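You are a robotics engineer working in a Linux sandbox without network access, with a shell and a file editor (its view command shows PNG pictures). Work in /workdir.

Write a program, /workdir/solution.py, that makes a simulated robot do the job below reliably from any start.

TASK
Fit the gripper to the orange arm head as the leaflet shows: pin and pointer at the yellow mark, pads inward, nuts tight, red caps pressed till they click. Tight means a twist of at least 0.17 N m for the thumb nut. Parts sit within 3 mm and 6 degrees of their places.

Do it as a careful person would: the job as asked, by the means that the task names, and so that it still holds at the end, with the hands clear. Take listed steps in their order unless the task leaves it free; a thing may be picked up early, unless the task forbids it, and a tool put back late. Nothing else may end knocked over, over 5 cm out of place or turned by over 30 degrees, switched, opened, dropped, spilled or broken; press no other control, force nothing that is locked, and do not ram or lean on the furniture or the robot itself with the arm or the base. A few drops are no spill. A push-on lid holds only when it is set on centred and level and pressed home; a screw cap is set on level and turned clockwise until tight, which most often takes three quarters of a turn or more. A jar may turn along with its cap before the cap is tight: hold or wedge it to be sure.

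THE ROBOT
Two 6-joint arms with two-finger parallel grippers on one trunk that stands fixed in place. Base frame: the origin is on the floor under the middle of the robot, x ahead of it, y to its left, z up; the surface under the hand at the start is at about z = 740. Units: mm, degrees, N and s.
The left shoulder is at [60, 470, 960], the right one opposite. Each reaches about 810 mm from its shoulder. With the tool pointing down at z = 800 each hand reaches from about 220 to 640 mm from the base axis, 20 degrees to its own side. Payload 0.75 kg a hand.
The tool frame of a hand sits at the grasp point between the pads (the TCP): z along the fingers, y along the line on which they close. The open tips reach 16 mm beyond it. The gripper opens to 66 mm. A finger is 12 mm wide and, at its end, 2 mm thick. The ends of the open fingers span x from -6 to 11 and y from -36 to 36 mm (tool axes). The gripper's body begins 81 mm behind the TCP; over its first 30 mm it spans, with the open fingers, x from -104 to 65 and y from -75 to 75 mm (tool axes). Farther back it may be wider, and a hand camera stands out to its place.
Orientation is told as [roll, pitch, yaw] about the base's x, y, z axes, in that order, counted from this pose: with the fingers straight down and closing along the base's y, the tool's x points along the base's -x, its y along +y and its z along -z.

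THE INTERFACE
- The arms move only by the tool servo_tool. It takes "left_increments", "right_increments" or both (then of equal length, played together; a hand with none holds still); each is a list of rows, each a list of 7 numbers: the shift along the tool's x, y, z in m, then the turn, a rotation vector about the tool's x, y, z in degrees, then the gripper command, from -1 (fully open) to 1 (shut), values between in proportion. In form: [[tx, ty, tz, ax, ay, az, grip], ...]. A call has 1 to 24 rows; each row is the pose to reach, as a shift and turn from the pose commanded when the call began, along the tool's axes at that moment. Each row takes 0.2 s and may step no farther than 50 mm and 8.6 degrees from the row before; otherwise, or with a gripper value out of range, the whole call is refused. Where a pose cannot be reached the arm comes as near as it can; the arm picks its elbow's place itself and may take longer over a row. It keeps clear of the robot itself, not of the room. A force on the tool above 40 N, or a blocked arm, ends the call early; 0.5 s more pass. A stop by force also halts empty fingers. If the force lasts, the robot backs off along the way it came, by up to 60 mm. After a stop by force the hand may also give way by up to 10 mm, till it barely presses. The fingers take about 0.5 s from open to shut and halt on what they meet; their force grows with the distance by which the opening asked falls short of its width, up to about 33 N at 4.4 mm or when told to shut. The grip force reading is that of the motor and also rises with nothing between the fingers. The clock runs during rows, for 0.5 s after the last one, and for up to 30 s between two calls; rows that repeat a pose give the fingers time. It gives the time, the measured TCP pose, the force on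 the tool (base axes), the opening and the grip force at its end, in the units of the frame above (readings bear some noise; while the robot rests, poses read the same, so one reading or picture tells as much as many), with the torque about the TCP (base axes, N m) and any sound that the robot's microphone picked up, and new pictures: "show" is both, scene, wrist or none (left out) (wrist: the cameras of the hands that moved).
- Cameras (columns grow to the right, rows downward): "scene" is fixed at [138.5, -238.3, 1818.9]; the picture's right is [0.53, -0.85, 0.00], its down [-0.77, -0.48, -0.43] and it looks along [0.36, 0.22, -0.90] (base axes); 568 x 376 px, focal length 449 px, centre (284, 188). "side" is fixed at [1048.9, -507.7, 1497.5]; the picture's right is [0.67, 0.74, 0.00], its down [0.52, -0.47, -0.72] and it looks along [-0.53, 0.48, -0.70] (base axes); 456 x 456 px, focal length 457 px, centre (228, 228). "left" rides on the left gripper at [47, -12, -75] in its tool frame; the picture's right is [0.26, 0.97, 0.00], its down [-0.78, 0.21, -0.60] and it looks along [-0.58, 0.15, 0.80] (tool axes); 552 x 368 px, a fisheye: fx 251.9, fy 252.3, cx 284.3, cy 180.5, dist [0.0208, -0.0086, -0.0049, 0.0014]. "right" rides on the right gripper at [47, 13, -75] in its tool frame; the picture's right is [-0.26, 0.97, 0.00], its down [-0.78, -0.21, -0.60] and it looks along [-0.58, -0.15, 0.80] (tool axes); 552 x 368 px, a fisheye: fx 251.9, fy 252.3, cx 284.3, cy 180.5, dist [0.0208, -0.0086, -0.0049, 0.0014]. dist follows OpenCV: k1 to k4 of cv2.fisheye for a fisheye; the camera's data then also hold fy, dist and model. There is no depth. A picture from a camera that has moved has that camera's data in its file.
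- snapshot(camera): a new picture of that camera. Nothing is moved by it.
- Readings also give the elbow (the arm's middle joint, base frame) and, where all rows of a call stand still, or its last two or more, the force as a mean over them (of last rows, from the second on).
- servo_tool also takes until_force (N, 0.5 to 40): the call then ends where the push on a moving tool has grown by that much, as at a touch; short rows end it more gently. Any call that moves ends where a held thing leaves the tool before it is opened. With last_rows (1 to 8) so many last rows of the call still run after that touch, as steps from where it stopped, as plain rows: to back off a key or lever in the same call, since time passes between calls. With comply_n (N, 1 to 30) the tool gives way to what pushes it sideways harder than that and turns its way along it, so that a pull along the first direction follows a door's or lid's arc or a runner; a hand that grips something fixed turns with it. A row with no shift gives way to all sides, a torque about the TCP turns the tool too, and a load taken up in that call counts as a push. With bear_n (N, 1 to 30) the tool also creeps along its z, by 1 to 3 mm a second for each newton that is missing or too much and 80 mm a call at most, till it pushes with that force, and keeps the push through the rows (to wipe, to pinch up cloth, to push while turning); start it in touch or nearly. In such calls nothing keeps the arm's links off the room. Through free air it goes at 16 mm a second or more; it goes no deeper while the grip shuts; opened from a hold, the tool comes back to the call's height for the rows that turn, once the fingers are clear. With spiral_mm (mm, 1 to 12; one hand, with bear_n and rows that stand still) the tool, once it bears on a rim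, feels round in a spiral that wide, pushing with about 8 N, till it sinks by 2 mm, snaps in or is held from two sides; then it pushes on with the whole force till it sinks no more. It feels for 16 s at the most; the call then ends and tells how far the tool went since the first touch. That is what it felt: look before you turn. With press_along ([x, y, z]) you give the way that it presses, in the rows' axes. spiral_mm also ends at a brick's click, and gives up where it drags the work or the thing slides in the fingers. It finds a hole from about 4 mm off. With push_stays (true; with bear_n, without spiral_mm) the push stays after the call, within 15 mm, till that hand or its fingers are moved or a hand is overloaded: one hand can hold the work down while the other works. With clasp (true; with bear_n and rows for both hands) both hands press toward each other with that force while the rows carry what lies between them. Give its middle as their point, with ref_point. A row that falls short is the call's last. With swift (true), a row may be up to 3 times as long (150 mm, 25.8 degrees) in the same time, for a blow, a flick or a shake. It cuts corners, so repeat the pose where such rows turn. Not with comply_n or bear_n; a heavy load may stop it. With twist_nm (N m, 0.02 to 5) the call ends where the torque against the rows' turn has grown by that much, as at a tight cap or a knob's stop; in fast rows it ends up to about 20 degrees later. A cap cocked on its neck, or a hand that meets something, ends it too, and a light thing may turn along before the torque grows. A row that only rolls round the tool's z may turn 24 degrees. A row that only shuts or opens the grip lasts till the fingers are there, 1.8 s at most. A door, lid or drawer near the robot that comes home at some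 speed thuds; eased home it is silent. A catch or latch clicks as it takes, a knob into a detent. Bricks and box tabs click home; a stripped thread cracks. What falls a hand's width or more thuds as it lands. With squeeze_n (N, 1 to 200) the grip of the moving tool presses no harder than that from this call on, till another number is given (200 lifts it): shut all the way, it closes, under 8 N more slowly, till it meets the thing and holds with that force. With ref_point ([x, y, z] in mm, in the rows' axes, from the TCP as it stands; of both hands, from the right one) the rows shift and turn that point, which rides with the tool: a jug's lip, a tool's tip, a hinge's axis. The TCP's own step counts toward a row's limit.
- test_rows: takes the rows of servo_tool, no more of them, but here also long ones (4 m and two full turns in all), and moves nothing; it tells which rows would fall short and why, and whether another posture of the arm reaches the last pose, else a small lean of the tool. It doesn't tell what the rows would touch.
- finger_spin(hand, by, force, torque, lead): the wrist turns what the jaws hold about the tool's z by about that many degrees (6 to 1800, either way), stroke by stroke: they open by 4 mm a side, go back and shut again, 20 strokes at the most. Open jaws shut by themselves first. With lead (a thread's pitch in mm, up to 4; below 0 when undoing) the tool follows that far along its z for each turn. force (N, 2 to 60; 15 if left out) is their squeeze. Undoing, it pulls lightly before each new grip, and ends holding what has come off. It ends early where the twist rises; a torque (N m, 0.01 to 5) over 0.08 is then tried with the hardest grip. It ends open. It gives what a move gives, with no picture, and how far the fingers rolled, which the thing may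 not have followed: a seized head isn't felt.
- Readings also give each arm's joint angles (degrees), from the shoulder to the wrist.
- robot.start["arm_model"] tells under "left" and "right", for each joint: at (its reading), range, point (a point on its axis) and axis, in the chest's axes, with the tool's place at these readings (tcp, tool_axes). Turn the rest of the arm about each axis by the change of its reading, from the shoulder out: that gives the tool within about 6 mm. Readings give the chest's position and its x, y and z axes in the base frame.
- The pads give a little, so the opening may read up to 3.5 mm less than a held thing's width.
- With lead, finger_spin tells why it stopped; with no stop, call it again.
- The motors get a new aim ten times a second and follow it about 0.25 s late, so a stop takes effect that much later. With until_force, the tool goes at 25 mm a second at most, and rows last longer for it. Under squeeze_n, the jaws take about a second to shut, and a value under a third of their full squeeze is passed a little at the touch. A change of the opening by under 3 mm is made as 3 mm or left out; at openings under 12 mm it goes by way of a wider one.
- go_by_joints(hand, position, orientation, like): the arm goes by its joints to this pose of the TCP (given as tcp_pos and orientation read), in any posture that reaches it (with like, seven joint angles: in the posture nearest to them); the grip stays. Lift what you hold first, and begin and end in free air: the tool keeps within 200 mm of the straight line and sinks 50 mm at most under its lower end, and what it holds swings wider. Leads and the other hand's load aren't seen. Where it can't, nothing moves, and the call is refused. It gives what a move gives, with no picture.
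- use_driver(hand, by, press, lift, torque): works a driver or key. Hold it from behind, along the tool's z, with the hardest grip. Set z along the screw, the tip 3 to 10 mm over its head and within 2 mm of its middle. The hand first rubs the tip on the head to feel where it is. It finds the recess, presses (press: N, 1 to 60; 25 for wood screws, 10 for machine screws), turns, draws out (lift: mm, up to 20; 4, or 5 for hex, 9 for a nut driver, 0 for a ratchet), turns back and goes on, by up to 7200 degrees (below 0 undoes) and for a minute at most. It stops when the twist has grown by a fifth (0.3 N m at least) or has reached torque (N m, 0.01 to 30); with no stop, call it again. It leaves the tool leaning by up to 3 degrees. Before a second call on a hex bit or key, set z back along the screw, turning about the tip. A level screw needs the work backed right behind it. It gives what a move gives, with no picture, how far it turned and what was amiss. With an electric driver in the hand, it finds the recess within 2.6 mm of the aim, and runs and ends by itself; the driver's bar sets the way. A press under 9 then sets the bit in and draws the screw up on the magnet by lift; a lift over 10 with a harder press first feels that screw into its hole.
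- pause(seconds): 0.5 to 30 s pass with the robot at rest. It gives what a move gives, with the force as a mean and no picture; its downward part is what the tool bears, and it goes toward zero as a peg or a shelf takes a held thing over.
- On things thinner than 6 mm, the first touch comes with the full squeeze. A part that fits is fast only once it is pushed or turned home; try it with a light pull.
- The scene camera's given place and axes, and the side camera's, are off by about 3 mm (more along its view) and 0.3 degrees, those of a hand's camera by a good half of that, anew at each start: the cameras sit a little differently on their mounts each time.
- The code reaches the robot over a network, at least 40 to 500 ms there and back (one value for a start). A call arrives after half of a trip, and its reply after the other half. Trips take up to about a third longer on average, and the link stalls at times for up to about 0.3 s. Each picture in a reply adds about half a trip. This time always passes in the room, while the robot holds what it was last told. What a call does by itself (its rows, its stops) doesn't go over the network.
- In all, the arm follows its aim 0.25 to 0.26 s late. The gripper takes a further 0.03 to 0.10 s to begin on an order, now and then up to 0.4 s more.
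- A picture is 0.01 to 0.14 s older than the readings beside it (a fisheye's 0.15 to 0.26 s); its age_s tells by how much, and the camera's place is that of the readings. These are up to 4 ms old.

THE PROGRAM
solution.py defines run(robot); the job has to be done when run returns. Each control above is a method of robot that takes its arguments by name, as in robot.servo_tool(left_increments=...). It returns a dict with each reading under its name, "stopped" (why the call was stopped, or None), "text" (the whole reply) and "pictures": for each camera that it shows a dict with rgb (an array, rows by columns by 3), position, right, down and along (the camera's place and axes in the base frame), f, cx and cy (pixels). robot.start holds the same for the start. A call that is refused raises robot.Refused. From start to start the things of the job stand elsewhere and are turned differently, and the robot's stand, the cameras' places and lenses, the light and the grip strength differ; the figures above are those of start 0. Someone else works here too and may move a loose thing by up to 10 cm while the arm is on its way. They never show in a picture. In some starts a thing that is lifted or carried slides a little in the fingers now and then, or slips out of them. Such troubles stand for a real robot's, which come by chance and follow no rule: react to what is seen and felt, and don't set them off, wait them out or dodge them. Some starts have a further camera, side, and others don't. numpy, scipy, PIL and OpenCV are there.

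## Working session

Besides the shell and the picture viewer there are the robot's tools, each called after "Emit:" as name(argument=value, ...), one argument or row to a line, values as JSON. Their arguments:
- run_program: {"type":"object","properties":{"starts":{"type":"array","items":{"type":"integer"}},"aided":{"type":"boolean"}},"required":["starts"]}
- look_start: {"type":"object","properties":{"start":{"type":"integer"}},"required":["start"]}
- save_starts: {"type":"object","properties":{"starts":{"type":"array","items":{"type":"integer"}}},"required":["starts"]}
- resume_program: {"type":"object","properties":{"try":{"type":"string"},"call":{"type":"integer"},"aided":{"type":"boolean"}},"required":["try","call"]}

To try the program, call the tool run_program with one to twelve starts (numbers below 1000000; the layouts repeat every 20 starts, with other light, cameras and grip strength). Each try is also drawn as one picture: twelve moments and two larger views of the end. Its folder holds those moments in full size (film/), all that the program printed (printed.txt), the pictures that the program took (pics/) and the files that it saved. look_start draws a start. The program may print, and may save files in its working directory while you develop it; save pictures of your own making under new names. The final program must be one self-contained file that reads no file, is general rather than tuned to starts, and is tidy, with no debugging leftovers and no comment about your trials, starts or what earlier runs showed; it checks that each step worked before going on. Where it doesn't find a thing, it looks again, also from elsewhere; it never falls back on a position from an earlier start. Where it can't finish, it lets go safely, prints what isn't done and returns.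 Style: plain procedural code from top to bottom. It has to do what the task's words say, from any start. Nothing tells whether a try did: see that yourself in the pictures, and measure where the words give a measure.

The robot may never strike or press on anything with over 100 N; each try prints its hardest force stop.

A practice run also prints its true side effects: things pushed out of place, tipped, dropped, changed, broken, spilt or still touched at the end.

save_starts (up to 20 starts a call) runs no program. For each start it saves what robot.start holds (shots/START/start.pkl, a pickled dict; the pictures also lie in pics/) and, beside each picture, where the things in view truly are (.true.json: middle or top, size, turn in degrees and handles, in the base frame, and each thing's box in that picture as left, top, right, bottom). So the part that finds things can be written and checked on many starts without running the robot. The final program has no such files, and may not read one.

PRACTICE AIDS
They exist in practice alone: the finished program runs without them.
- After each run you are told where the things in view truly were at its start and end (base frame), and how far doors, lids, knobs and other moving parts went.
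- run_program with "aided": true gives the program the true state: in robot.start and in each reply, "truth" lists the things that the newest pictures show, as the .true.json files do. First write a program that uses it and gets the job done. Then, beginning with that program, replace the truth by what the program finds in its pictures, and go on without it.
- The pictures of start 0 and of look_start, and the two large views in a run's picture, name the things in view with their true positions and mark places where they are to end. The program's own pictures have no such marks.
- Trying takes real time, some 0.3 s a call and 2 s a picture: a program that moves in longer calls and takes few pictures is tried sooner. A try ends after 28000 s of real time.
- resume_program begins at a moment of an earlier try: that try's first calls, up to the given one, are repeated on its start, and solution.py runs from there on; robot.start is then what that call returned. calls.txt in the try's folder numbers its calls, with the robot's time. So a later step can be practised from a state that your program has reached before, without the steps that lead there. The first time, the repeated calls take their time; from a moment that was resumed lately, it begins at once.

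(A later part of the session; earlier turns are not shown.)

```bash
cd /workdir && cat src/d_motion.py
```

```text
# ---------------------------------------------------------------- what is known

world = {}  # the robot, its last readings, the head's pose, and the things on the table and on the head
arms = {}  # for each hand: its last command, its calibration, how its joints trail, and what it holds


def ask(control, **arguments):
    reply = getattr(world["robot"], control)(**arguments)
    if "left_tcp_pos" in reply:
        world["reading"] = reply
    for sound in re.findall("snap|click|pop", str(reply.get("heard", ""))):
        world["clicked"] = sound != "pop"
    return reply


def reading(hand, name):
    return np.array(world["reading"][f"{hand}_{name}"], float)


def read_pose(hand):
    T = pose(reading(hand, "tcp_pos"))
    T[:3, :3] = Rotation.from_euler("xyz", reading(hand, "orientation"), degrees=True).as_matrix()
    return T @ DOWN


def read_joints(hand):
    """The joint readings, sharpened with the finer reading of the tool's pose."""
    q = np.delete(reading(hand, "joint angles"), 2)
    J = jacobian(hand, q)
    return q + np.linalg.solve(J.T @ J + 0.5 * np.eye(6), J.T @ difference(read_pose(hand), forward(hand, q)))


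def joints(hand):
    return read_joints(hand) + arms[hand]["offsets"]


def tool(hand):
    return forward(hand, joints(hand))


def head_model():
    """The head with the parts fitted so far, in its own frame."""
    return HEAD + [s for kind, seat in world["fitted"] for s in placed(MODELS[kind], seat)]


def obstacles(but=None):
    loose = [dict(s, margin=3) for part in world["loose"] if part is not but for s in placed(MODELS[part["kind"]], part["pose"])]
    return placed(head_model(), world["head"]) + loose + [ROBOT_STAND]


def look(camera):
    """A new view from the scene camera or from a hand's camera."""
    picture = ask("snapshot", camera=camera)["pictures"][camera]
    table = table_colour(picture["rgb"])
    if table is not None:
        world["greens"].setdefault(camera, []).append(table)
    greens = world["greens"].get(camera, [np.array([117.0, 150, 122])])
    view = make_view(picture, camera_pose(picture), np.median(greens, 0))
    if camera in HANDS:
        view.update(joints=read_joints(camera), tool=tool(camera), pose=tool(camera) @ arms[camera]["mount"],
                    jaws=jaw_solids(reading(camera, "grip_width")))
    return view


# ---------------------------------------------------------------- keeping clear

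def filled(corners, spacing):
    """Points along a closed outline."""
    return np.concatenate([np.linspace(a, b, int(norm(b - a) / spacing) + 1, endpoint=False)
                           for a, b in zip(corners, np.roll(corners, -1, 0))])


def box_points(x0, x1, y0, y1, z0, z1, spacing=14):
    axes = [np.linspace(a, b, int((b - a) / spacing) + 2) for a, b in ((x0, x1), (y0, y1), (z0, z1))]
    grid = np.stack(np.meshgrid(*axes), -1).reshape(-1, 3)
    return grid[((grid == grid.min(0)) | (grid == grid.max(0))).any(1)]


JAW_POINTS = np.concatenate([filled(jaw_corners([np.interp(-z, -JAW[:, 0], column) for column in JAW.T], 0, 1), 4 - z / 12)
                             for z in (15.5, 12, 8, 4, 0, -4, -9, -14, -20, -26, -32, -38, -46, -52, -58, -68, -80)])
PALM_POINTS = np.concatenate([box_points(-24, 24, -75, 75, -111, -81), box_points(38, 66, -25, 25, -96, -70, 10),
                              box_points(-105, -55, -28, 28, -145, -100), box_points(-34, 34, -34, 34, -235, -125, 40)])


def hand_points(opening, load=None):
    """Points on the hand and on what it holds, in the tool frame, and the room that each should keep."""
    jaw = JAW_POINTS + [0, opening / 2, 0]
    points = np.concatenate([jaw, jaw * [1, -1, 1], PALM_POINTS])
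    room = 0.06 * np.maximum(norm(points[:, [0, 2]] - TIP[[0, 2], 3], axis=1) - 40, 0)
    if load:
        outline = edge_points(MODELS[load["kind"]], np.array([1.0, 0, 0]), 10)[0]
        points, room = np.r_[points, carried(load["pose"], outline)], np.r_[room, np.zeros(len(outline))]
    return points, room


def clearance(T, shape, solids):
    """The least room left between the hand's shape at this pose and the table, the walls or the solids."""
    points, room = carried(T, shape[0]), shape[1]
    near = within(solids, points.min(0) - 30, points.max(0) + 30)
    walls = [np.maximum(on_map(grid, points), points[:, 2] - top) - 4 for top, grid in world["walls"]]
    return (np.minimum.reduce([distances(near, points), points[:, 2] - TABLE_Z, *walls]) - room).min()


def strain(hand, T):
    """How awkward this tool pose is for the arm; infinite where it is out of reach."""
    stretch = norm(wrist_reach(hand, T))
    if stretch > 599 or stretch < 210:
        return np.inf
    q = backward(hand, T)
    spare = np.minimum(q - JOINT_LOW, JOINT_HIGH - q)
    if spare.min() < 9 or q[4] < 16 or abs(q[3]) > 125:
        return np.inf
    return (max(stretch - 560, 0) / 26) ** 2 + (max(40 - q[4], 0) / 16) ** 2 + (q[3] / 90) ** 2 + (q[5] / 200) ** 2


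def within_reach(hand, T, stretch=600.5):
    """The pose, drawn in towards the shoulder where it lies too far out."""
    d = wrist_reach(hand, T)
    share = min(np.sqrt(max(stretch ** 2 - d[2] ** 2, 0)) / np.hypot(d[0], d[1]), 1)
    return pose((share - 1) * d * [1, 1, 0]) @ T


def straight(hand, start, goal, step):
    """Joint angles along the straight way from one tool pose to another."""
    way = difference(goal @ TIP, start @ TIP)
    count = int(max(norm(way[:3]) / step, norm(way[3:]) * 4 / step)) + 1
    poses = [pose((start @ TIP)[:3, 3] + share * way[:3], share * way[3:]) @ pose(turn=twist(start)[3:]) @ inv(TIP)
             for share in np.arange(1, count + 1) / count]
    return [backward(hand, within_reach(hand, T)) for T in poses]


def swing(hand, start, end, step):
    """Joint angles along the even way from one posture to another."""
    poses = [forward(hand, q) for q in np.linspace(start, end, 9)]
    ways = np.array([difference(b, a) for a, b in zip(poses, poses[1:])])
    count = int(max(8 * norm(ways[:, :3], axis=1).max(), 40 * norm(ways[:, 3:], axis=1).max(), 5 * abs(end - start).max()) / step) + 1
    return list(np.linspace(start, end, count + 1)[1:])


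def route(hand, goal):
    """A way to the goal that keeps clear of everything: up, across and down again, no higher than it has to."""
    arm, start, solids = arms[hand], tool(hand), obstacles()
    shape, step = hand_points(reading(hand, "grip_width"), arm["load"]), 24 if arm["load"] else 34
    ends = np.array([start[:3, 3], goal[:3, 3]])
    least = min(clearance(T, shape, solids) for T in (start, goal))
    best = (-np.inf, None)
    for level in range(int(ends[:, 2].min()), 1180, 30):
        up, over = (within_reach(hand, raised(T, max(level - T[2, 3], 0))) for T in (start, goal))
        path = straight(hand, start, up, step * 0.6)
        path += swing(hand, path[-1], backward(hand, over), step) + straight(hand, over, goal, step * 0.6)
        spare = np.inf
        for q in [q for a, b in zip([path[0]] + path, path) for q in ((a + b) / 2, b)]:
            T = forward(hand, q)
            wanted = min(22, least - 1 + 0.35 * norm(ends[:, :2] - T[:2, 3], axis=1).min())
            spare = min(spare, clearance(T, shape, solids) - wanted, (q - JOINT_LOW).min() - 5, (JOINT_HIGH - q).min() - 5)
            if spare < best[0]:
                break
        if spare >= 0:
            return path
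        best = max(best, (spare, path), key=lambda option: option[0])
    if best[0] < -6:
        raise Trouble(f"the {hand} hand has no clear way")
    return best[1]


# ---------------------------------------------------------------- moving
# Each joint sags under its load and, by friction, stops short of its command; the commands allow for both. Rows count
# from the commanded pose, which is not told, so it is reckoned anew after each free move.

WEIGHT = dict(plate=0.25, body=1.3)  # as a share of an arm link's
STIFFNESS = np.array([2.4, 3.5, 2.4, 0.5, 0.5, 0.5])  # N m for a degree


def trail(hand, q):
    """For each joint in this posture: how far it sags beyond its command, and how far friction holds it back."""
    frames, load = links(hand, q), arms[hand]["load"]
    points = np.array([F[:3, 3] for F in frames])
    masses = ((1, (points[1] + points[2]) / 2, 2), (1, (points[2] + points[3]) / 2, 3), (1.2, (3 * points[5] + points[6]) / 4, 6),
              (WEIGHT.get(load["kind"], 0) if load else 0, points[6], 6))
    lever = -sum(mass * jacobian(hand, q, point)[2] * (np.arange(6) < count) for mass, point, count in masses)
    return lever * [0, 0.066, 0.07, 0.4, 0.3, 0], abs(lever) * [0, 0.028, 0.012, 0, 0, 0] + [0.31, 0.17, 0.34, 0.05, 0.08, 0.18]


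def send(hand, poses, **options):
    """Command these poses of the tool, one for each row. Gives the last reply."""
    arm, steps = arms[hand], []
    for T in poses:
        last = steps[-1] if steps else arm["sent"]
        way = twist(inv(last) @ T)
        count = int(max(norm(way[:3]) / 48, norm(way[3:]) / 8.3)) + 1
        steps += [last @ pose(way[:3] * i / count, way[3:] * i / count) for i in range(1, count + 1)]
    for first in range(0, len(steps), 24):
        batch = steps[first:first + 24]
        rows = [[*(twist(inv(arm["sent"]) @ T) * [1e-3, 1e-3, 1e-3, 1, 1, 1]).tolist(), 1 - arm["opening"] / 33] for T in batch]
        reply = ask("servo_tool", **{f"{hand}_increments": rows}, **options)
        arm["sent"] = batch[-1]
        if reply["stopped"]:
            arm["sent"] = read_pose(hand)
            break
        if "out of reach" in reply["text"]:
            arm["sent"] = forward(hand, read_joints(hand) - trail(hand, joints(hand))[0])
            return dict(reply, stopped="out of reach")
    return reply


def follow(hand, path, free=True, push=0.0, **options):
    """Take the joints along this path, which is free if it ends in free air, with a downward push (N) for all or each row."""
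    arm, here, way, commands = arms[hand], joints(hand), np.zeros(6), []
    for q, force in zip(path, np.broadcast_to(push, len(path))):
        moves = abs(q - here) > 0.025
        way, here = np.where(moves, np.sign(q - here), way), np.where(moves, q, here)
        sag, friction = trail(hand, q)
        torques = -force * np.degrees(jacobian(hand, q, (forward(hand, q) @ TIP)[:3, 3])[2]) / 1000
        commands.append(q - arm["offsets"] - sag + way * friction + torques / STIFFNESS)
    reply = send(hand, [forward(hand, q) for q in commands], **options)
    if free and not reply["stopped"]:
        miss = joints(hand) - path[-1]
        chance = np.clip(miss, -0.5, 0.5) * [0.2, 0.2, 0.2, 0.5, 0.5, 0.5] * abs(way) + np.clip(miss, -friction, friction) * (way == 0)
        arm["sent"] = forward(hand, commands[-1] + miss - chance)
    return reply


def glide(hand, goal, step=8.0, **options):
    return follow(hand, straight(hand, tool(hand), goal, step), **options)


def travel(hand, goal):
    for other in HANDS:
        if other != hand and norm(goal[:3, 3] - rest_pose(hand)[:3, 3]) > 1:
            park(other)
    reply = follow(hand, route(hand, goal))
    if reply["stopped"]:
        raise Trouble(f"the {hand} arm was stopped: {reply['stopped']}")


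def settle(hand, goal, point=TIP, within=0.8, tries=4):
    """Bring a point of the tool to where it lies at the goal; its height matters least. Gives the miss that is left."""
    weight = np.array([1, 1, 0.3, 1, 1, 1])
    for attempt in range(tries + 1):
        q = joints(hand)
        now = forward(hand, q) @ point
        miss = difference(goal @ point, now) * weight
        if attempt == tries or max(norm(miss[:3]), norm(miss[3:])) < within:
            return norm(miss[:3])
        J = jacobian(hand, q, now[:3, 3]) * weight[:, None]
        step = np.linalg.solve(J.T @ J + 0.1 * np.eye(6), J.T @ miss)
        follow(hand, [q + step / 2, q + step])


def grip(hand, opening, rows=3, **options):
    """Open or shut the fingers while the arm rests."""
    arms[hand]["opening"] = float(np.clip(opening, 0, 66))
    return send(hand, [arms[hand]["sent"]] * rows, **options)


def vantages(hand, kind, T, distance, solids):
    """Tool poses from which this hand's camera sees a part at this pose well, best first and well apart."""
    middle = carried(T, extent(MODELS[kind])[0])
    outline = carried(T, edge_points(MODELS[kind], np.array([1.0, 0, 0]), 8)[0]) + [0, 0, 1]
    heading, shape, options, chosen = np.degrees(np.arctan2(*(middle - shoulder(hand))[1::-1])), hand_points(66), [], []
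    for yaw, lean, more in itertools.product(range(-75, 76, 25), (-30, -10, 10, 25, 40, 55), (0, 30, 70)):
        stand = tool_at(middle, heading + yaw, lean) @ pose((0.25 * (distance + more), 0, -distance - more))
        if np.isfinite(strain(hand, stand)) and clearance(stand, shape, solids) > 15:
            eye = (stand @ arms[hand]["mount"])[:3, 3]
            hidden = (cast(solids, eye, outline - eye)[0] < 1).mean()
            options.append((0.4 * strain(hand, stand) + 8 * hidden + more / 40 + (lean / 50) ** 2, stand, eye))
    for _, stand, eye in sorted(options, key=lambda option: option[0]):
        if all(norm(eye - other) > 90 for _, other in chosen):
            chosen.append((stand, eye))
    return [stand for stand, _ in chosen]


def look_from(hand, stand):
    travel(hand, stand)
    grip(hand, 66, 2)
    return look(hand)


def rest_pose(hand):
    return tool_at((100, 225 * SIDE[hand], 1030), -80 * SIDE[hand])


def take_over(hand):
    """Go to the rest pose by the joints; from then on the commanded pose is known."""
    T = rest_pose(hand)
    ask("go_by_joints", hand=hand, position=T[:3, 3].tolist(),
        orientation=Rotation.from_matrix((T @ DOWN)[:3, :3]).as_euler("xyz", degrees=True).tolist())
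    arms[hand]["sent"] = T


def park(hand):
    if norm(tool(hand)[:3, 3] - rest_pose(hand)[:3, 3]) > 60:
        travel(hand, rest_pose(hand))
        take_over(hand)


# ---------------------------------------------------------------- calibration
# The joints stand some degrees from where they are read. Pictures of the flange tell by how much.

def refine_calibration():
    """Fit the head's pose, the joints' offsets and the cameras' mounts to all sightings of the head."""
    def unpack(x):
        own = {hand: (y[:6], arms[hand]["given mount"] @ pose(y[6:9], y[9:])) for hand, y in zip(HANDS, x[4:].reshape(2, 12))}
        return upright(*x[:4]), own

    def misses(x):
        head, own = unpack(x)
        seen = [weight @ twist(inv(head) @ forward(hand, q + own[hand][0]) @ own[hand][1] @ T)
                for hand, q, T, weight in world["sightings"]]
        return np.r_[np.concatenate(seen), (x - world["first guess"]) / spread]

    spread = np.r_[7, 7, 1, 0.4, np.tile([1, 1, 1, 4, 4, 4, 1.2, 1.2, 1.2, 0.2, 0.2, 0.2], 2)]
    world["calibration"] = least_squares(misses, world["calibration"], loss="soft_l1", f_scale=2, x_scale=spread, max_nfev=12).x
    world["head"], own = unpack(world["calibration"])
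    for hand in HANDS:
        arms[hand]["offsets"], arms[hand]["mount"] = own[hand]


def sight_head(hand, view, rough):
    """Measure the head in this view and add that to the calibration. Tells whether it was seen well."""
    model, T = head_model(), world["head"]
    axis = pose(view["pose"][:3, 3]) @ pose(turn=twist(view["tool"])[3:])
    turns = (-6, -3, 0, 3, 6) if rough else (0,)
    T = max((match_colours(view, model, axis @ pose(turn=(0, 0, turn)) @ inv(axis) @ T, 54 if rough else 24, ground=None)
             for turn in turns), key=lambda match: match[0])[1]
    starts = [T @ pose(turn=(0, 0, turn)) for turn in (0, -3, 3)] + [world["head"]]
    T = max((fit_edges(view, model, T, (10, 10, 10, 4, 4, 4), (8, 6, 4, 3, 2, 1.5)) for T in starts), key=lambda fit: fit[0])[1]
    found, T, information = fit_edges(view, model, T, (10, 10, 10, 4, 4, 4), (2, 1.5, 1, 1))
    if found < 0.6:
        return False
    doubt = 4 * inv(information + 1e-4 * np.eye(6)) + np.diag([0.25, 0.25, 0.25, 0.05, 0.05, 0.05]) ** 2
    world["sightings"].append((hand, view["joints"], inv(view["pose"]) @ T, np.linalg.cholesky(inv(doubt)).T))
    refine_calibration()
    return True


def calibrate(hand):
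    """Look at the flange from several postures that differ as much as possible."""
    centre, solids, shape = world["head"][:3, 3], obstacles(), hand_points(66)
    heading = np.degrees(np.arctan2(*(centre - shoulder(hand))[1::-1]))
    stands = [(yaw, lean, back) for yaw in (0, -35, 35, -65, 65) for lean in (25, 10, 35, -10) for back in (125, 85)]
    poses = [tool_at(centre, heading + yaw, lean) @ pose((-22, 0, -back)) for yaw, lean, back in stands]
    poses = [within_reach(hand, T, 585) for T in poses if norm(within_reach(hand, T, 585)[:3, 3] - T[:3, 3]) < 50]
    poses = [T for T in poses if strain(hand, T) < 4.5 and clearance(T, shape, solids) > 22]
    tried, good = [], 0
    while good < 5 and len(tried) < min(len(poses), 12):
        aim = max(poses, key=lambda T: min(norm(backward(hand, T) - q) for q in tried)) if good else poses[len(tried)]
        tried.append(backward(hand, aim))
        good += sight_head(hand, look_from(hand, within_reach(hand, raised(aim, 0 if good else 20))), rough=good < 2)
    if good < 3:
        raise Trouble(f"the {hand} hand's camera does not see the flange well")
```

```bash
cd /workdir && cat src/e_plan.py
```

```text
# ---------------------------------------------------------------- keeping track of the loose parts

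# The steps of the leaflet: each part and its seat on the head.
STEPS = [("pin", upright(0, -PIN_Y, -14.5)), ("ring", upright(0, 0, -13.5)), ("plate", upright(0, 0, 0, -90)),
         ("body", upright(0, 0, 12, -90)), ("washer", upright(0, -STUD_Y, 20)), ("washer", upright(0, STUD_Y, 20)),
         ("nut", upright(0, -STUD_Y, 29)), ("nut", upright(0, STUD_Y, 29)),
         ("finger", upright(POST_X, 0, 59.5, -90)), ("finger", upright(-POST_X, 0, 59.5, 90)),
         ("cap", upright(POST_X, 0, 71.7)), ("cap", upright(-POST_X, 0, 71.7))]


def kinds_left():
    return [kind for kind, _ in STEPS[len(world["fitted"]):]]


def head_solids():
    return placed(head_model(), world["head"])


def on_table(part):
    return part["pose"][2, 3] < TABLE_Z + 5


def overlap(a, b):
    middle = carried(a["pose"], extent(MODELS[a["kind"]])[0] * [1, 1, 0])
    return distances(placed(MODELS[b["kind"]], b["pose"]), middle[None])[0] < 8


def note_parts(view):
    """Bring the list of loose parts up to date with this view."""
    head = head_solids()
    known = [dict(part, fresh=True) for part in find_parts(view, sorted(set(kinds_left())), head, world["walls"])]
    for part in world["loose"]:
        kind, T = part["kind"], part["pose"]
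        if not on_table(part) or norm(T[:3, 3] - view["pose"][:3, 3]) > 420 or share_shown(view, kind, T, obstacles(part)) < 0.7:
            known.append(dict(part, fresh=False))
        elif match_colours(view, MODELS[kind], T, 12, head)[0] > 0.45:
            known.append(dict(part, fresh=True, sure=0.8 * part["sure"]))
    world["loose"] = kept = []
    for part in sorted(known, key=lambda part: -part["sure"]):
        spare = kinds_left().count(part["kind"]) - [other["kind"] for other in kept].count(part["kind"])
        if spare > 0 and part["sure"] > 0.25 and not any(overlap(part, other) or overlap(other, part) for other in kept):
            kept.append(part)


def overview(hand, variant):
    """Views of the table on this hand's side, from places that differ with the variant."""
    y, yaw = ((250, 0), (130, -25), (370, 15), (60, -50))[variant % 4]
    views = []
    for x, lean in ((260, 0), (390, 0), (500, 5)):
        T = within_reach(hand, tool_at((x - 15 * (variant % 3), y * SIDE[hand], 985), yaw * SIDE[hand], lean), 590)
        if np.isfinite(strain(hand, T)):
            views.append(look_from(hand, T))
    return views


def search(kind):
    """Look over the table, from ever new places, till a part of this kind is known."""
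    for _ in range(8):
        if any(part["kind"] == kind for part in world["loose"]):
            return
        world["searches"] += 1
        for view in overview(HANDS[world["searches"] % 2], world["searches"] // 2):
            note_parts(view)
    raise Trouble(f"the {kind} was not found")


# ---------------------------------------------------------------- choosing a hand and a grip
# The flange lies at the edge of the arms' reach, so the tool mostly has to lean. A part that no hand can both take and
# fit is first set down in a better place.

# Where the fingertips go on each part, the tool's turns on it (a round part takes any), and its width there.
HOLDS = {"pin": [((0, 0, 15.3), (0,), 12)], "ring": [((0, 0, 14.8), (0,), 28)], "plate": [((0, 0, 2), (0, 180), 50)],
         "body": [((0, 0, 20), (90, 270), 40), ((29, 0, 1.5), (0, 180), 32), ((-29, 0, 1.5), (0, 180), 32)],
         "washer": [((0, 0, 1.5), (0,), 22)], "nut": [((0, 0, 11), (0,), 24)],
         "finger": [((0, -19.6, 33), (90, 270), 24), ((0, -21.6, 35), (0, 180), 12.7)], "cap": [((0, 0, 6), (0,), 18)]}
LEANS = (0, 8, 16, 24, 31, 38, 44, 50, -12, -24, -36)
FLAT_LEANS = (58, 65, 72, 79, 86)  # a cap behind its finger can only be reached from the side

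# How far above its seat each part first meets what takes it.
DEPTH = dict(pin=14.5, ring=13.5, plate=37, body=25, washer=17, nut=8, finger=21, cap=9.5)
HOVER = 7.0
FIRST_TURN = 40  # a nut is turned this far before the fingers first let go of it


def grasps(kind):
    """All ways to hold a part: the tool's pose in the part's frame, the width, and how far the fingers open to let go."""
    ways = []
    for point, yaws, width in HOLDS[kind]:
        for yaw, lean in itertools.product(yaws, LEANS + (FLAT_LEANS if kind == "cap" else ())):
            shift = (4, 0, 3) if lean in FLAT_LEANS else (0, 0, 5 * abs(np.sin(np.radians(lean))))
            ways.append(dict(tool=tool_at(np.add(point, shift), yaw, lean), width=width, lean=lean, name=(point, yaw, lean),
                             free=width + (0 if lean in FLAT_LEANS else 7), effort=(lean / 45) ** 2 + abs(point[0]) / 10))
    return ways


def best_stand(hand, kind, grasp, T, shape, solids, onward=pose((0, 0, 40))):
    """The cost of holding a part at this pose and of taking it onward from there, and the tool's best pose for that."""
    options = []
    for turn in range(0, 360, 4 if grasp["lean"] in FLAT_LEANS else 15) if kind in ROUND else (0,):
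        stand = T @ pose(turn=(0, 0, turn)) @ grasp["tool"]
        cost = strain(hand, stand)
        options.append(((cost + strain(hand, T @ onward @ inv(T) @ stand)) / 2 if np.isfinite(cost) else cost, stand))
    best = (np.inf, None)
    for cost, stand in sorted(options, key=lambda option: option[0]):
        if cost >= best[0]:
            break
        if clearance(stand, shape, solids) > 0.2:
            cost += (max(6 - clearance(raised(stand, 6), shape, solids), 0) / 2) ** 2
            best = min(best, (cost, stand), key=lambda option: option[0])
    return best


def free_spots(kind, solids):
    """Poses on the table, near its middle, where this part would stand clear of the others."""
    radius = extent(MODELS[kind])[1]
    places = np.array([(x, y, TABLE_Z) for x in range(270, 560, 20) for y in range(-400, 401, 20)], float)
    room = np.minimum.reduce([distances(solids, places), on_map(world["walls"][0][1], places), on_map(world["table"], places) - 15])
    rank = np.hypot(places[:, 0] - 330, places[:, 1]) - 3 * np.minimum(room - radius, 45)
    spots = []
    for place in places[[i for i in np.argsort(rank) if room[i] > 0.85 * radius + 8]]:
        if len(spots) < 8 and all(norm(place - other) > 70 for other in spots):
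            spots.append(place)
    if kind == "cap":
        spots += list(carried(world["head"], [(-47, 43, 0), (-47, -43, 0), (47, 43, 0), (47, -43, 0)]))
    return [upright(*place, yaw) for place in spots for yaw in ((0,) if kind in ROUND else range(0, 360, 30))]


def plan(part, seat):
    """The next move of this part: the hand, the grasp, where the tool takes it and leaves it, and a spot if it is only moved."""
    kind, solids, takes, fits = part["kind"], obstacles(part), [], []
    onward = pose((0, 0, DEPTH[kind] + HOVER), (0, 0, -FIRST_TURN if kind == "nut" else 0))
    for grasp in grasps(kind):
        wide, narrow = hand_points(min(grasp["width"] + 16, 66)), hand_points(grasp["free"])
        narrow = [np.concatenate(both) for both in zip(narrow, hand_points(grasp["width"] - 3))]
        for hand in HANDS:
            take, start = best_stand(hand, kind, grasp, part["pose"], wide, solids)
            fit, end = best_stand(hand, kind, grasp, world["head"] @ seat, narrow, solids, onward)
            take += grasp["effort"] + 1.5 * world["tried"].count((hand, grasp["name"]))
            takes.append(dict(cost=take, hand=hand, grasp=grasp, start=start, end=end, shape=wide, spot=None))
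            fits.append(dict(takes[-1], cost=2 * fit + grasp["effort"]))
    best = min((dict(take, cost=take["cost"] + fit["cost"]) for take, fit in zip(takes, fits)), key=lambda move: move["cost"])

    def by_way_of(spot, moves):
        found = dict(cost=np.inf)
        for move in sorted(moves, key=lambda move: move["cost"]):
            if move["cost"] >= min(found["cost"], best["cost"]):
                break
            cost, stand = best_stand(move["hand"], kind, move["grasp"], spot, move["shape"], solids)
            found = min(found, dict(move, cost=move["cost"] + cost, end=stand, spot=spot), key=lambda move: move["cost"])
        return found

    detour = 4 + 4 * world["detours"]
    for spot in free_spots(kind, solids):
        if best["cost"] > detour + min(move["cost"] for move in takes) + min(move["cost"] for move in fits):
            first = by_way_of(spot, takes)
            if np.isfinite(first["cost"]):
                first["cost"] += by_way_of(spot, fits)["cost"] + detour
                best = min(best, first, key=lambda move: move["cost"])
    return best
```

```bash
cd /workdir && cat src/f_job.py
```

```text
# ---------------------------------------------------------------- measuring close by

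def measure_head(view, seat, others=()):
    """The head's pose as this view shows it, surest near this seat."""
    head = world["head"]
    return fit_edges(view, head_model(), head, (2, 2, 1.5, 0.4, 0.4, 0.5), (6, 4, 3, 2, 1.5, 1), others, head @ seat)[1]


def locate(view, kind, near, heights=(0,)):
    """Look for a part at about this pose on the head, or at one of these heights straight above it.

    Gives how well it shows, its pose on the head, and the head's pose.
    """
    model, options = MODELS[kind], []
    head = measure_head(view, near, placed(model, world["head"] @ near))
    solids, spread = placed(head_model(), head), (0.25, 0.25, 3) if len(heights) > 1 else (2, 2, 0.2)
    for height in heights:
        found, T, _ = fit_edges(view, model, head @ raised(near, height), (*spread, 0.3, 0.3, 1), (5, 3, 2, 1.5, 1), solids)
        colours = match_colours(view, model, T, 0.5, solids, ground=None)[0]
        score = found * min(colours / 0.55, 1) * (1 if height == heights[0] else 0.9)
        options.append((score, inv(head) @ T, head))
    return max(options, key=lambda option: option[0])


def inspect(hand, kind, seat, heights):
    """Look at a seat from where the hand is and, till the part shows clearly there, from other places. Gives as locate."""
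    best = locate(look(hand), kind, seat, heights)
    if best[0] < 0.68:
        for stand in vantages(hand, kind, world["head"] @ seat, 50 + extent(MODELS[kind])[1], obstacles())[:3]:
            best = max(best, locate(look_from(hand, stand), kind, seat, heights), key=lambda option: option[0])
            if best[0] >= 0.68:
                break
    return best


def holding(hand):
    load = arms[hand]["load"]
    return load is not None and abs(reading(hand, "grip_width") - load["width"] + 1) < 4.5


def measure_load(hand, view):
    """Measure where the held part sits between the fingers. It counts as having slid only where that fits clearly better."""
    load = arms[hand]["load"]
    if not holding(hand):
        raise Trouble(f"the {load['kind']} is not between the fingers")
    model, T, tip = MODELS[load["kind"]], view["tool"] @ load["pose"], view["tool"] @ TIP
    best = fit_edges(view, model, T, (1, 1, 1, 0.2, 0.2, 0.3), (4, 3, 2, 1.5, 1, 1), pivot=tip)[:2]
    slides = [(0, 0, 0), (0, 4, 0), (0, 8, 0), (0, -4, 0), (-4, 0, 0), (4, 0, 0), (4, 4, 0), (0, 0, 10), (0, 0, -10)]
    fits = [fit_edges(view, model, tip @ pose((x, 0, z), (0, turn, 0)) @ inv(tip) @ T, (3, 1, 3, 1, 6, 1), (5, 3, 2, 1.5, 1), pivot=tip)[:2]
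            for x, z, turn in slides]
    slid = max(fits, key=lambda fit: fit[0])
    found, T = slid if slid[0] > best[0] + 0.14 else best
    load["pose"] = inv(view["tool"]) @ T
    return found


# ---------------------------------------------------------------- taking a part and setting it down

def choose(kind, seat):
    """The part of this kind that is easiest to fit, freshly seen from close by, and its next move."""
    for part in world["loose"]:
        part["fresh"] = False
    for attempt in range(7):
        search(kind)
        options = [(part, plan(part, seat)) for part in world["loose"] if part["kind"] == kind]
        part, move = min(options, key=lambda option: option[1]["cost"] - 1.5 * option[0]["fresh"] - 5 * option[0]["sure"])
        if not np.isfinite(move["cost"]):
            raise Trouble(f"no hand can take and fit the {kind}")
        hand = move["hand"]
        if not on_table(part) or part["fresh"] and norm(tool(hand)[:3, 3] - part["pose"][:3, 3]) < 250:
            return part, move
        stands = vantages(hand, kind, part["pose"], 75 + 0.7 * extent(MODELS[kind])[1], obstacles(part))
        if not stands:
            return part, move
        note_parts(look_from(hand, stands[attempt // 2 % len(stands)]))
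    raise Trouble(f"the {kind} was not seen from close by")


def take(part, move):
    """Measure the part from just above, grip it and lift it."""
    hand, grasp, kind = move["hand"], move["grasp"], part["kind"]
    part["pose"], opening = move["start"] @ inv(grasp["tool"]), min(grasp["width"] + 16, 66)
    grip(hand, max(opening, 32), 1)
    travel(hand, raised(move["start"], 26))
    settle(hand, raised(move["start"], 26), within=2, tries=2)
    if on_table(part):
        score, T = measure_part(look(hand), kind, part["pose"], obstacles(part))
    else:
        score, T, head = locate(look(hand), kind, inv(world["head"]) @ part["pose"])
        T = head @ T
    change = twist(inv(part["pose"]) @ T)
    if score < 0.55 or norm(change[:3]) > 14 or abs(change[5]) > 15:
        part["sure"] -= 0.3
        raise Trouble(f"the {kind} is not where it was seen")
    stand = T @ grasp["tool"]
    settle(hand, raised(stand, 22), within=1, tries=3)
    grip(hand, opening, 1)
    glide(hand, stand, 4, free=False)
    if (tool(hand) - stand)[2, 3] < 7:
        settle(hand, stand, within=1.1, tries=3)
    if (tool(hand) - stand)[2, 3] > 4:
        glide(hand, raised(stand, 30))
        raise Trouble(f"the fingers did not get down to the {kind}")
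    grip(hand, 0, 4)
    held = inv(tool(hand)) @ T
    held[1, 3] = inv(grasp["tool"])[1, 3] + OFF_CENTRE
    arms[hand]["load"] = dict(grasp, kind=kind, pose=pose(held[:3, 3], twist(inv(grasp["tool"]))[3:]))
    if not holding(hand):
        let_go(hand)
        raise Trouble(f"the fingers missed the {kind}")
    world["loose"] = [other for other in world["loose"] if other is not part]
    glide(hand, raised(stand, 30 if on_table(part) else DEPTH[kind] + 12), 6)
    measure_load(hand, look(hand))


def height_above(hand, place):
    return (inv(place) @ tool(hand) @ arms[hand]["load"]["pose"])[2, 3]


def lower(hand, place, height, push=None):
    """Take the held part to this height above its place, and push down there. Gives the height that it has got to.

    The arm only moves up or down. The wrist, which has the least friction, makes up for what the part is off to the side.
    Without a push, the move is taken to end in free air.
    """
    start, level = tool(hand), [0, 1, 5]
    held = start @ arms[hand]["load"]["pose"]
    miss, J = difference(raised(place, height), held), jacobian(hand, joints(hand), held[:3, 3])[:, 3:]
    trim = 0.7 * np.linalg.solve(J[level].T @ J[level] + 0.4 * np.eye(3), J[level].T @ miss[level])
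    path = [q + np.r_[0, 0, 0, trim] for q in straight(hand, start, raised(start, miss[2] - J[2] @ trim), 2.0)]
    forces = list(np.linspace(0, push, 4 + int(push / 4))) if push else []
    follow(hand, path + path[-1:] * len(forces), push is None, [0] * len(path) + forces)
    if not holding(hand):
        raise Trouble(f"the {arms[hand]['load']['kind']} has left the fingers")
    return height_above(hand, place)


def let_go(hand):
    """Open the fingers a little and draw them back."""
    load = arms[hand]["load"]
    grip(hand, max(load["free"], load["width"] + 2.5), 3)
    arms[hand]["load"] = None
    glide(hand, raised(tool(hand) @ pose((0, 0, -40)), 8), 6)


def set_down(hand, place):
    """Stand the held part at this pose, on the table or on the flange."""
    load = arms[hand]["load"]
    travel(hand, raised(place, 20) @ inv(load["pose"]))
    measure_load(hand, look(hand))
    settle(hand, raised(place, 14) @ inv(load["pose"]), load["pose"], 1.5, 2)
    lower(hand, place, 6)
    if lower(hand, place, -1, 1.5) > 6:
        lower(hand, place, 40, 0)
        raise Trouble(f"something is in the way of the {load['kind']}")
    let_go(hand)
    part = dict(kind=load["kind"], pose=place, sure=0.75)
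    if not on_table(part):
        near = locate(look(hand), part["kind"], inv(world["head"]) @ place)[1]
        part["pose"] = world["head"] @ upright(*near[:2, 3], 0)
    world["loose"].append(part)


def put_aside(hand):
    """Stand the held part on a free spot."""
    load, solids = arms[hand]["load"], obstacles()
    grasp, shape = dict(load, tool=inv(load["pose"])), hand_points(min(load["width"] + 16, 66))
    for height in (0, 2.5, 5):
        cost, stand = min((best_stand(hand, load["kind"], grasp, raised(spot, height), shape, solids)
                           for spot in free_spots(load["kind"], solids)), key=lambda option: option[0], default=(np.inf, None))
        if np.isfinite(cost):
            return set_down(hand, raised(stand @ load["pose"], -height))
    raise Trouble(f"there is no place to set the {load['kind']} down")


# ---------------------------------------------------------------- fitting a part

def sight_seat(hand, seat):
    """Measure the held part and the head in one picture. Gives the seat's pose."""
    load, view = arms[hand]["load"], look(hand)
    measure_load(hand, view)
    held = view["tool"] @ load["pose"]
    place = measure_head(view, seat, placed(MODELS[load["kind"]], held)) @ seat
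    if load["kind"] in ROUND:
        load["pose"] = load["pose"] @ pose(turn=(0, 0, yaw_of(inv(held) @ place)))
    return place


def align(hand, seat):
    """Hold the part just above its seat, by sight. Gives the seat's pose as seen from there."""
    load = arms[hand]["load"]
    place, height = world["head"] @ seat, DEPTH[load["kind"]] + HOVER
    for _ in range(4):
        stand = place @ inv(load["pose"])
        if norm(wrist_reach(hand, raised(stand, height))) > 603 or clearance(stand, hand_points(load["width"] - 2), head_solids()) < -2.5:
            raise Trouble(f"the {load['kind']} cannot be fitted as it is held")
        if off_centre(hand, place) > 8:
            travel(hand, raised(stand, height + 8))
        settle(hand, raised(stand, height), load["pose"], 1.8, 3)
        place = sight_seat(hand, seat)
        miss = twist(inv(raised(place, height)) @ tool(hand) @ load["pose"])
        if norm(miss[:2]) < 4 and norm(miss[3:]) < 2:
            settle(hand, raised(place, height - 1) @ inv(load["pose"]), load["pose"], 1.6, 2)
            return place
    raise Trouble(f"the {load['kind']} does not come to rest over its seat")


def off_centre(hand, place):
    return norm((tool(hand) @ arms[hand]["load"]["pose"] - place)[:2, 3])


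def enter(hand, place):
    """Lower the held part onto its seat and push lightly. Tells whether it has gone in; a nut, whether its thread has taken."""
    kind = arms[hand]["load"]["kind"]
    depth = DEPTH[kind]
    for _ in range(3):
        lower(hand, place, min(height_above(hand, place) - 0.5, depth + 3))
        if off_centre(hand, place) < 1 or height_above(hand, place) < depth + 2:
            break
    height = lower(hand, place, depth - 2, 2.5)
    if kind == "nut":
        return off_centre(hand, place) < 1.7 and start_thread(hand, place)
    if height > depth - 4.5:
        height = lower(hand, place, height - 1.5, 4)
    return height < depth - 4


def slide_home(hand, place):
    """Take a part that has gone in down to its seat, pushing a little harder where it sticks. Tells whether it got there."""
    height, push = height_above(hand, place), 2
    while height > 1.5 and push < 9:
        before, height = height, lower(hand, place, max(height - 9, -1), push)
        push += 2 * (before - height < 1.5)
    return lower(hand, place, height, 0) < 4


def press_home(hand, place):
    """Press the held cap down, ever harder, then ease off. Tells whether it clicked."""
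    for force in (6, 12, 16, 21, 27):
        if not world["clicked"]:
            lower(hand, place, height_above(hand, place) - 1, force)
    lower(hand, place, height_above(hand, place), 0)
    return world["clicked"]


def insert(hand, seat):
    """Put the held part into its seat; a nut only onto its stud. Where it lands on the rim, lift it and try again nearby."""
    kind, world["clicked"] = arms[hand]["load"]["kind"], False
    for aim in [(0, 0)] * 3 + [(1, 0), (-1, 0), (0, 1), (0, -1), (0, 0), (-1.6, -1), (1.6, 1), (1.6, -1), (-1.6, 1)]:
        place = pose((*aim, 0)) @ align(hand, seat)
        if enter(hand, place):
            if kind == "nut" or (press_home if kind == "cap" else slide_home)(hand, place):
                return
        lower(hand, tool(hand) @ arms[hand]["load"]["pose"], DEPTH[kind] + HOVER - height_above(hand, place), 0)
    raise Trouble(f"the {kind} does not go into its seat")


# ---------------------------------------------------------------- turning a nut
# The tool leans, so it swings round the stud's axis, stroke by stroke. Once the nut is tight, the fingers slip on it.

PITCH = 1.25
TIGHT = 0.18  # N m, over what the strokes on the running nut take


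def turn(hand, place, angle, push=0.0):
    """Swing the tool clockwise round the stud, following the thread. Gives the twist that it holds at the end."""
    T, axis = tool(hand), pose(place[:3, 3])
    poses = [axis @ pose((0, 0, -step * PITCH / 360), (0, 0, -step)) @ inv(axis) @ T for step in range(8, angle + 1, 8)]
    follow(hand, [backward(hand, within_reach(hand, T, 603)) for T in poses], False, push)
    return reading(hand, "torque")[2]


def start_thread(hand, place):
    """Give the held nut its first turn, and try it with a light pull. Tells whether it stays on its stud."""
    turn(hand, place, FIRST_TURN, 2)
    start = tool(hand)
    glide(hand, raised(start, 4), 2, free=False, push=-3)
    if (tool(hand) - start)[2, 3] > 2.5 and holding(hand):
        return False
    glide(hand, start, free=False)
    return True


def longest_stroke(hand, place):
    """The tool's yaws and its lean for the longest clockwise stroke that this hand can make on a nut."""
    heading = np.degrees(np.arctan2(*(place[:3, 3] - shoulder(hand))[1::-1]))
    solids, shape, best = obstacles(), hand_points(34), ([], 0)
    for lean in (0, 8, 16, 24, 31, 38):
        yaws = []
        for yaw in np.arange(heading + 88, heading - 89, -8):
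            T = tool_at(place[:3, 3] + [0, 0, 12], yaw, lean)
            yaws = yaws + [yaw] if strain(hand, raised(T, DEPTH["nut"])) < 6 and clearance(T, shape, solids) > 1.5 else []
            if len(yaws) > len(best[0]) + 2 * (lean > 16):
                best = (yaws, lean)
    return best


def tighten(seat):
    """Screw down the nut that stands on this stud till it takes the twist asked for."""
    strokes = {hand: longest_stroke(hand, world["head"] @ seat) for hand in HANDS}
    hand = max(HANDS, key=lambda hand: len(strokes[hand][0]))
    yaws, lean = strokes[hand]
    if len(yaws) < 4:
        raise Trouble("no hand can turn the nut")
    above = tool_at((world["head"] @ seat)[:3, 3] + [0, 0, 48], yaws[len(yaws) // 2], lean)
    grip(hand, 34, 1)
    travel(hand, above)
    score, nut, head = locate(look(hand), "nut", seat, (7, 3.5, 0))
    place, left = (head, np.clip((nut - seat)[2, 3], 0, 8)) if score > 0.55 else (world["head"], 7)
    place, way, twists, tight = place @ seat, yaws[len(yaws) // 2::-1], [], 0
    glide(hand, tool_at(place[:3, 3] + [0, 0, 12 + left], way[0], lean), 5)
    while tight < 2 and left > -4:
        poses = [tool_at(place[:3, 3] + [0, 0, 12 + max(left, 0)], yaw, lean) for yaw in way]
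        follow(hand, [backward(hand, T) for T in poses])
        settle(hand, poses[-1], within=1.5, tries=2)
        grip(hand, 0, 3)
        if abs(reading(hand, "grip_width") - 23) > 3:
            break
        twists.append(turn(hand, place, 8 * (len(yaws) - 1)))
        tight += left < 2.5 and twists[-1] > TIGHT + min(np.median(twists), 0.1)
        grip(hand, 34, 2)
        left, way = left - 8 * (len(yaws) - 1) * PITCH / 360, yaws[::-1]
    grip(hand, 34, 1)
    glide(hand, raised(tool(hand), 40), 6)
    score, nut, _ = inspect(hand, "nut", seat, (0, 3.5, 7))
    if not tight or score < 0.55 or (nut - seat)[2, 3] > 2:
        raise Trouble("the nut is not tight")


# ---------------------------------------------------------------- the job

def bring(kind, seat):
    """Take a part of this kind to its seat, by way of other spots if need be, and check that it sits there."""
    world["detours"] = 0
    while True:
        part, move = choose(kind, seat)
        hand, place = move["hand"], move["end"] @ inv(move["grasp"]["tool"])
        world["tried"].append((hand, move["grasp"]["name"]))
        take(part, move)
        if move["spot"] is None:
            break
        set_down(hand, place)
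        world["tried"].pop()
        world["detours"] += 1
    insert(hand, inv(world["head"]) @ place)
    let_go(hand)
    score, T, _ = inspect(hand, kind, seat, (7, 3.5) if kind == "nut" else np.arange(0, DEPTH[kind] + 2, 4))
    if score < 0.55:
        raise Trouble(f"the {kind} does not show in its seat")
    if kind != "nut" and norm((T - seat)[:3, 3]) > 3.5:
        world["loose"].append(dict(kind=kind, pose=world["head"] @ T, sure=1.0))
        raise Trouble(f"the {kind} is not down in its seat")


def free_hands():
    """Set down what the hands still hold after a step that did not work."""
    for hand in HANDS:
        if holding(hand):
            put_aside(hand)
        arms[hand]["load"] = None


def persist(step, *arguments, tries=5):
    """Do a step, and do it again where it does not work."""
    for attempt in range(1, tries + 1):
        try:
            free_hands()
            return step(*arguments)
        except (Trouble, world["robot"].Refused) as trouble:
            if attempt == tries:
                raise Trouble(trouble)
            print(f"Trying again: {trouble}")


def begin(robot):
    world.update(robot=robot, reading=robot.start, greens={}, fitted=[], loose=[], walls=[], sightings=[], searches=1, clicked=False)
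    for hand in HANDS:
        mount = pose((47.15, -12.5 * SIDE[hand], -75.4), twist(inv(read_pose(hand)) @ camera_pose(robot.start["pictures"][hand]))[3:])
        arms[hand] = {"given mount": mount, "mount": mount, "offsets": np.zeros(6), "load": None, "opening": 66.0}


def survey():
    """Find the head, calibrate both arms on it, and map the table and the parts."""
    for hand in HANDS:
        take_over(hand)
    views = [look("scene")]
    score, head = find_head(views[0])
    world.update(head=head, calibration=np.r_[head[:3, 3], yaw_of(head), np.zeros(24)])
    world["first guess"] = world["calibration"].copy()
    for hand in HANDS:
        calibrate(hand)
        views += overview(hand, 0)
    world["table"], world["walls"] = map_table(views, head_solids())
    for view in views[1:]:
        note_parts(view)


def fit_part(kind, seat):
    world["tried"] = []
    persist(bring, kind, seat)
    if kind == "nut":
        persist(tighten, seat, tries=3)
    world["fitted"].append((kind, seat))


def run(robot):
    begin(robot)
    try:
        persist(survey, tries=2)
        for kind, seat in STEPS:
            fit_part(kind, seat)
    except Trouble as trouble:
        print(f"Not done: {', '.join(kinds_left())} ({trouble})")
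    for hand in HANDS:
        park(hand)
```

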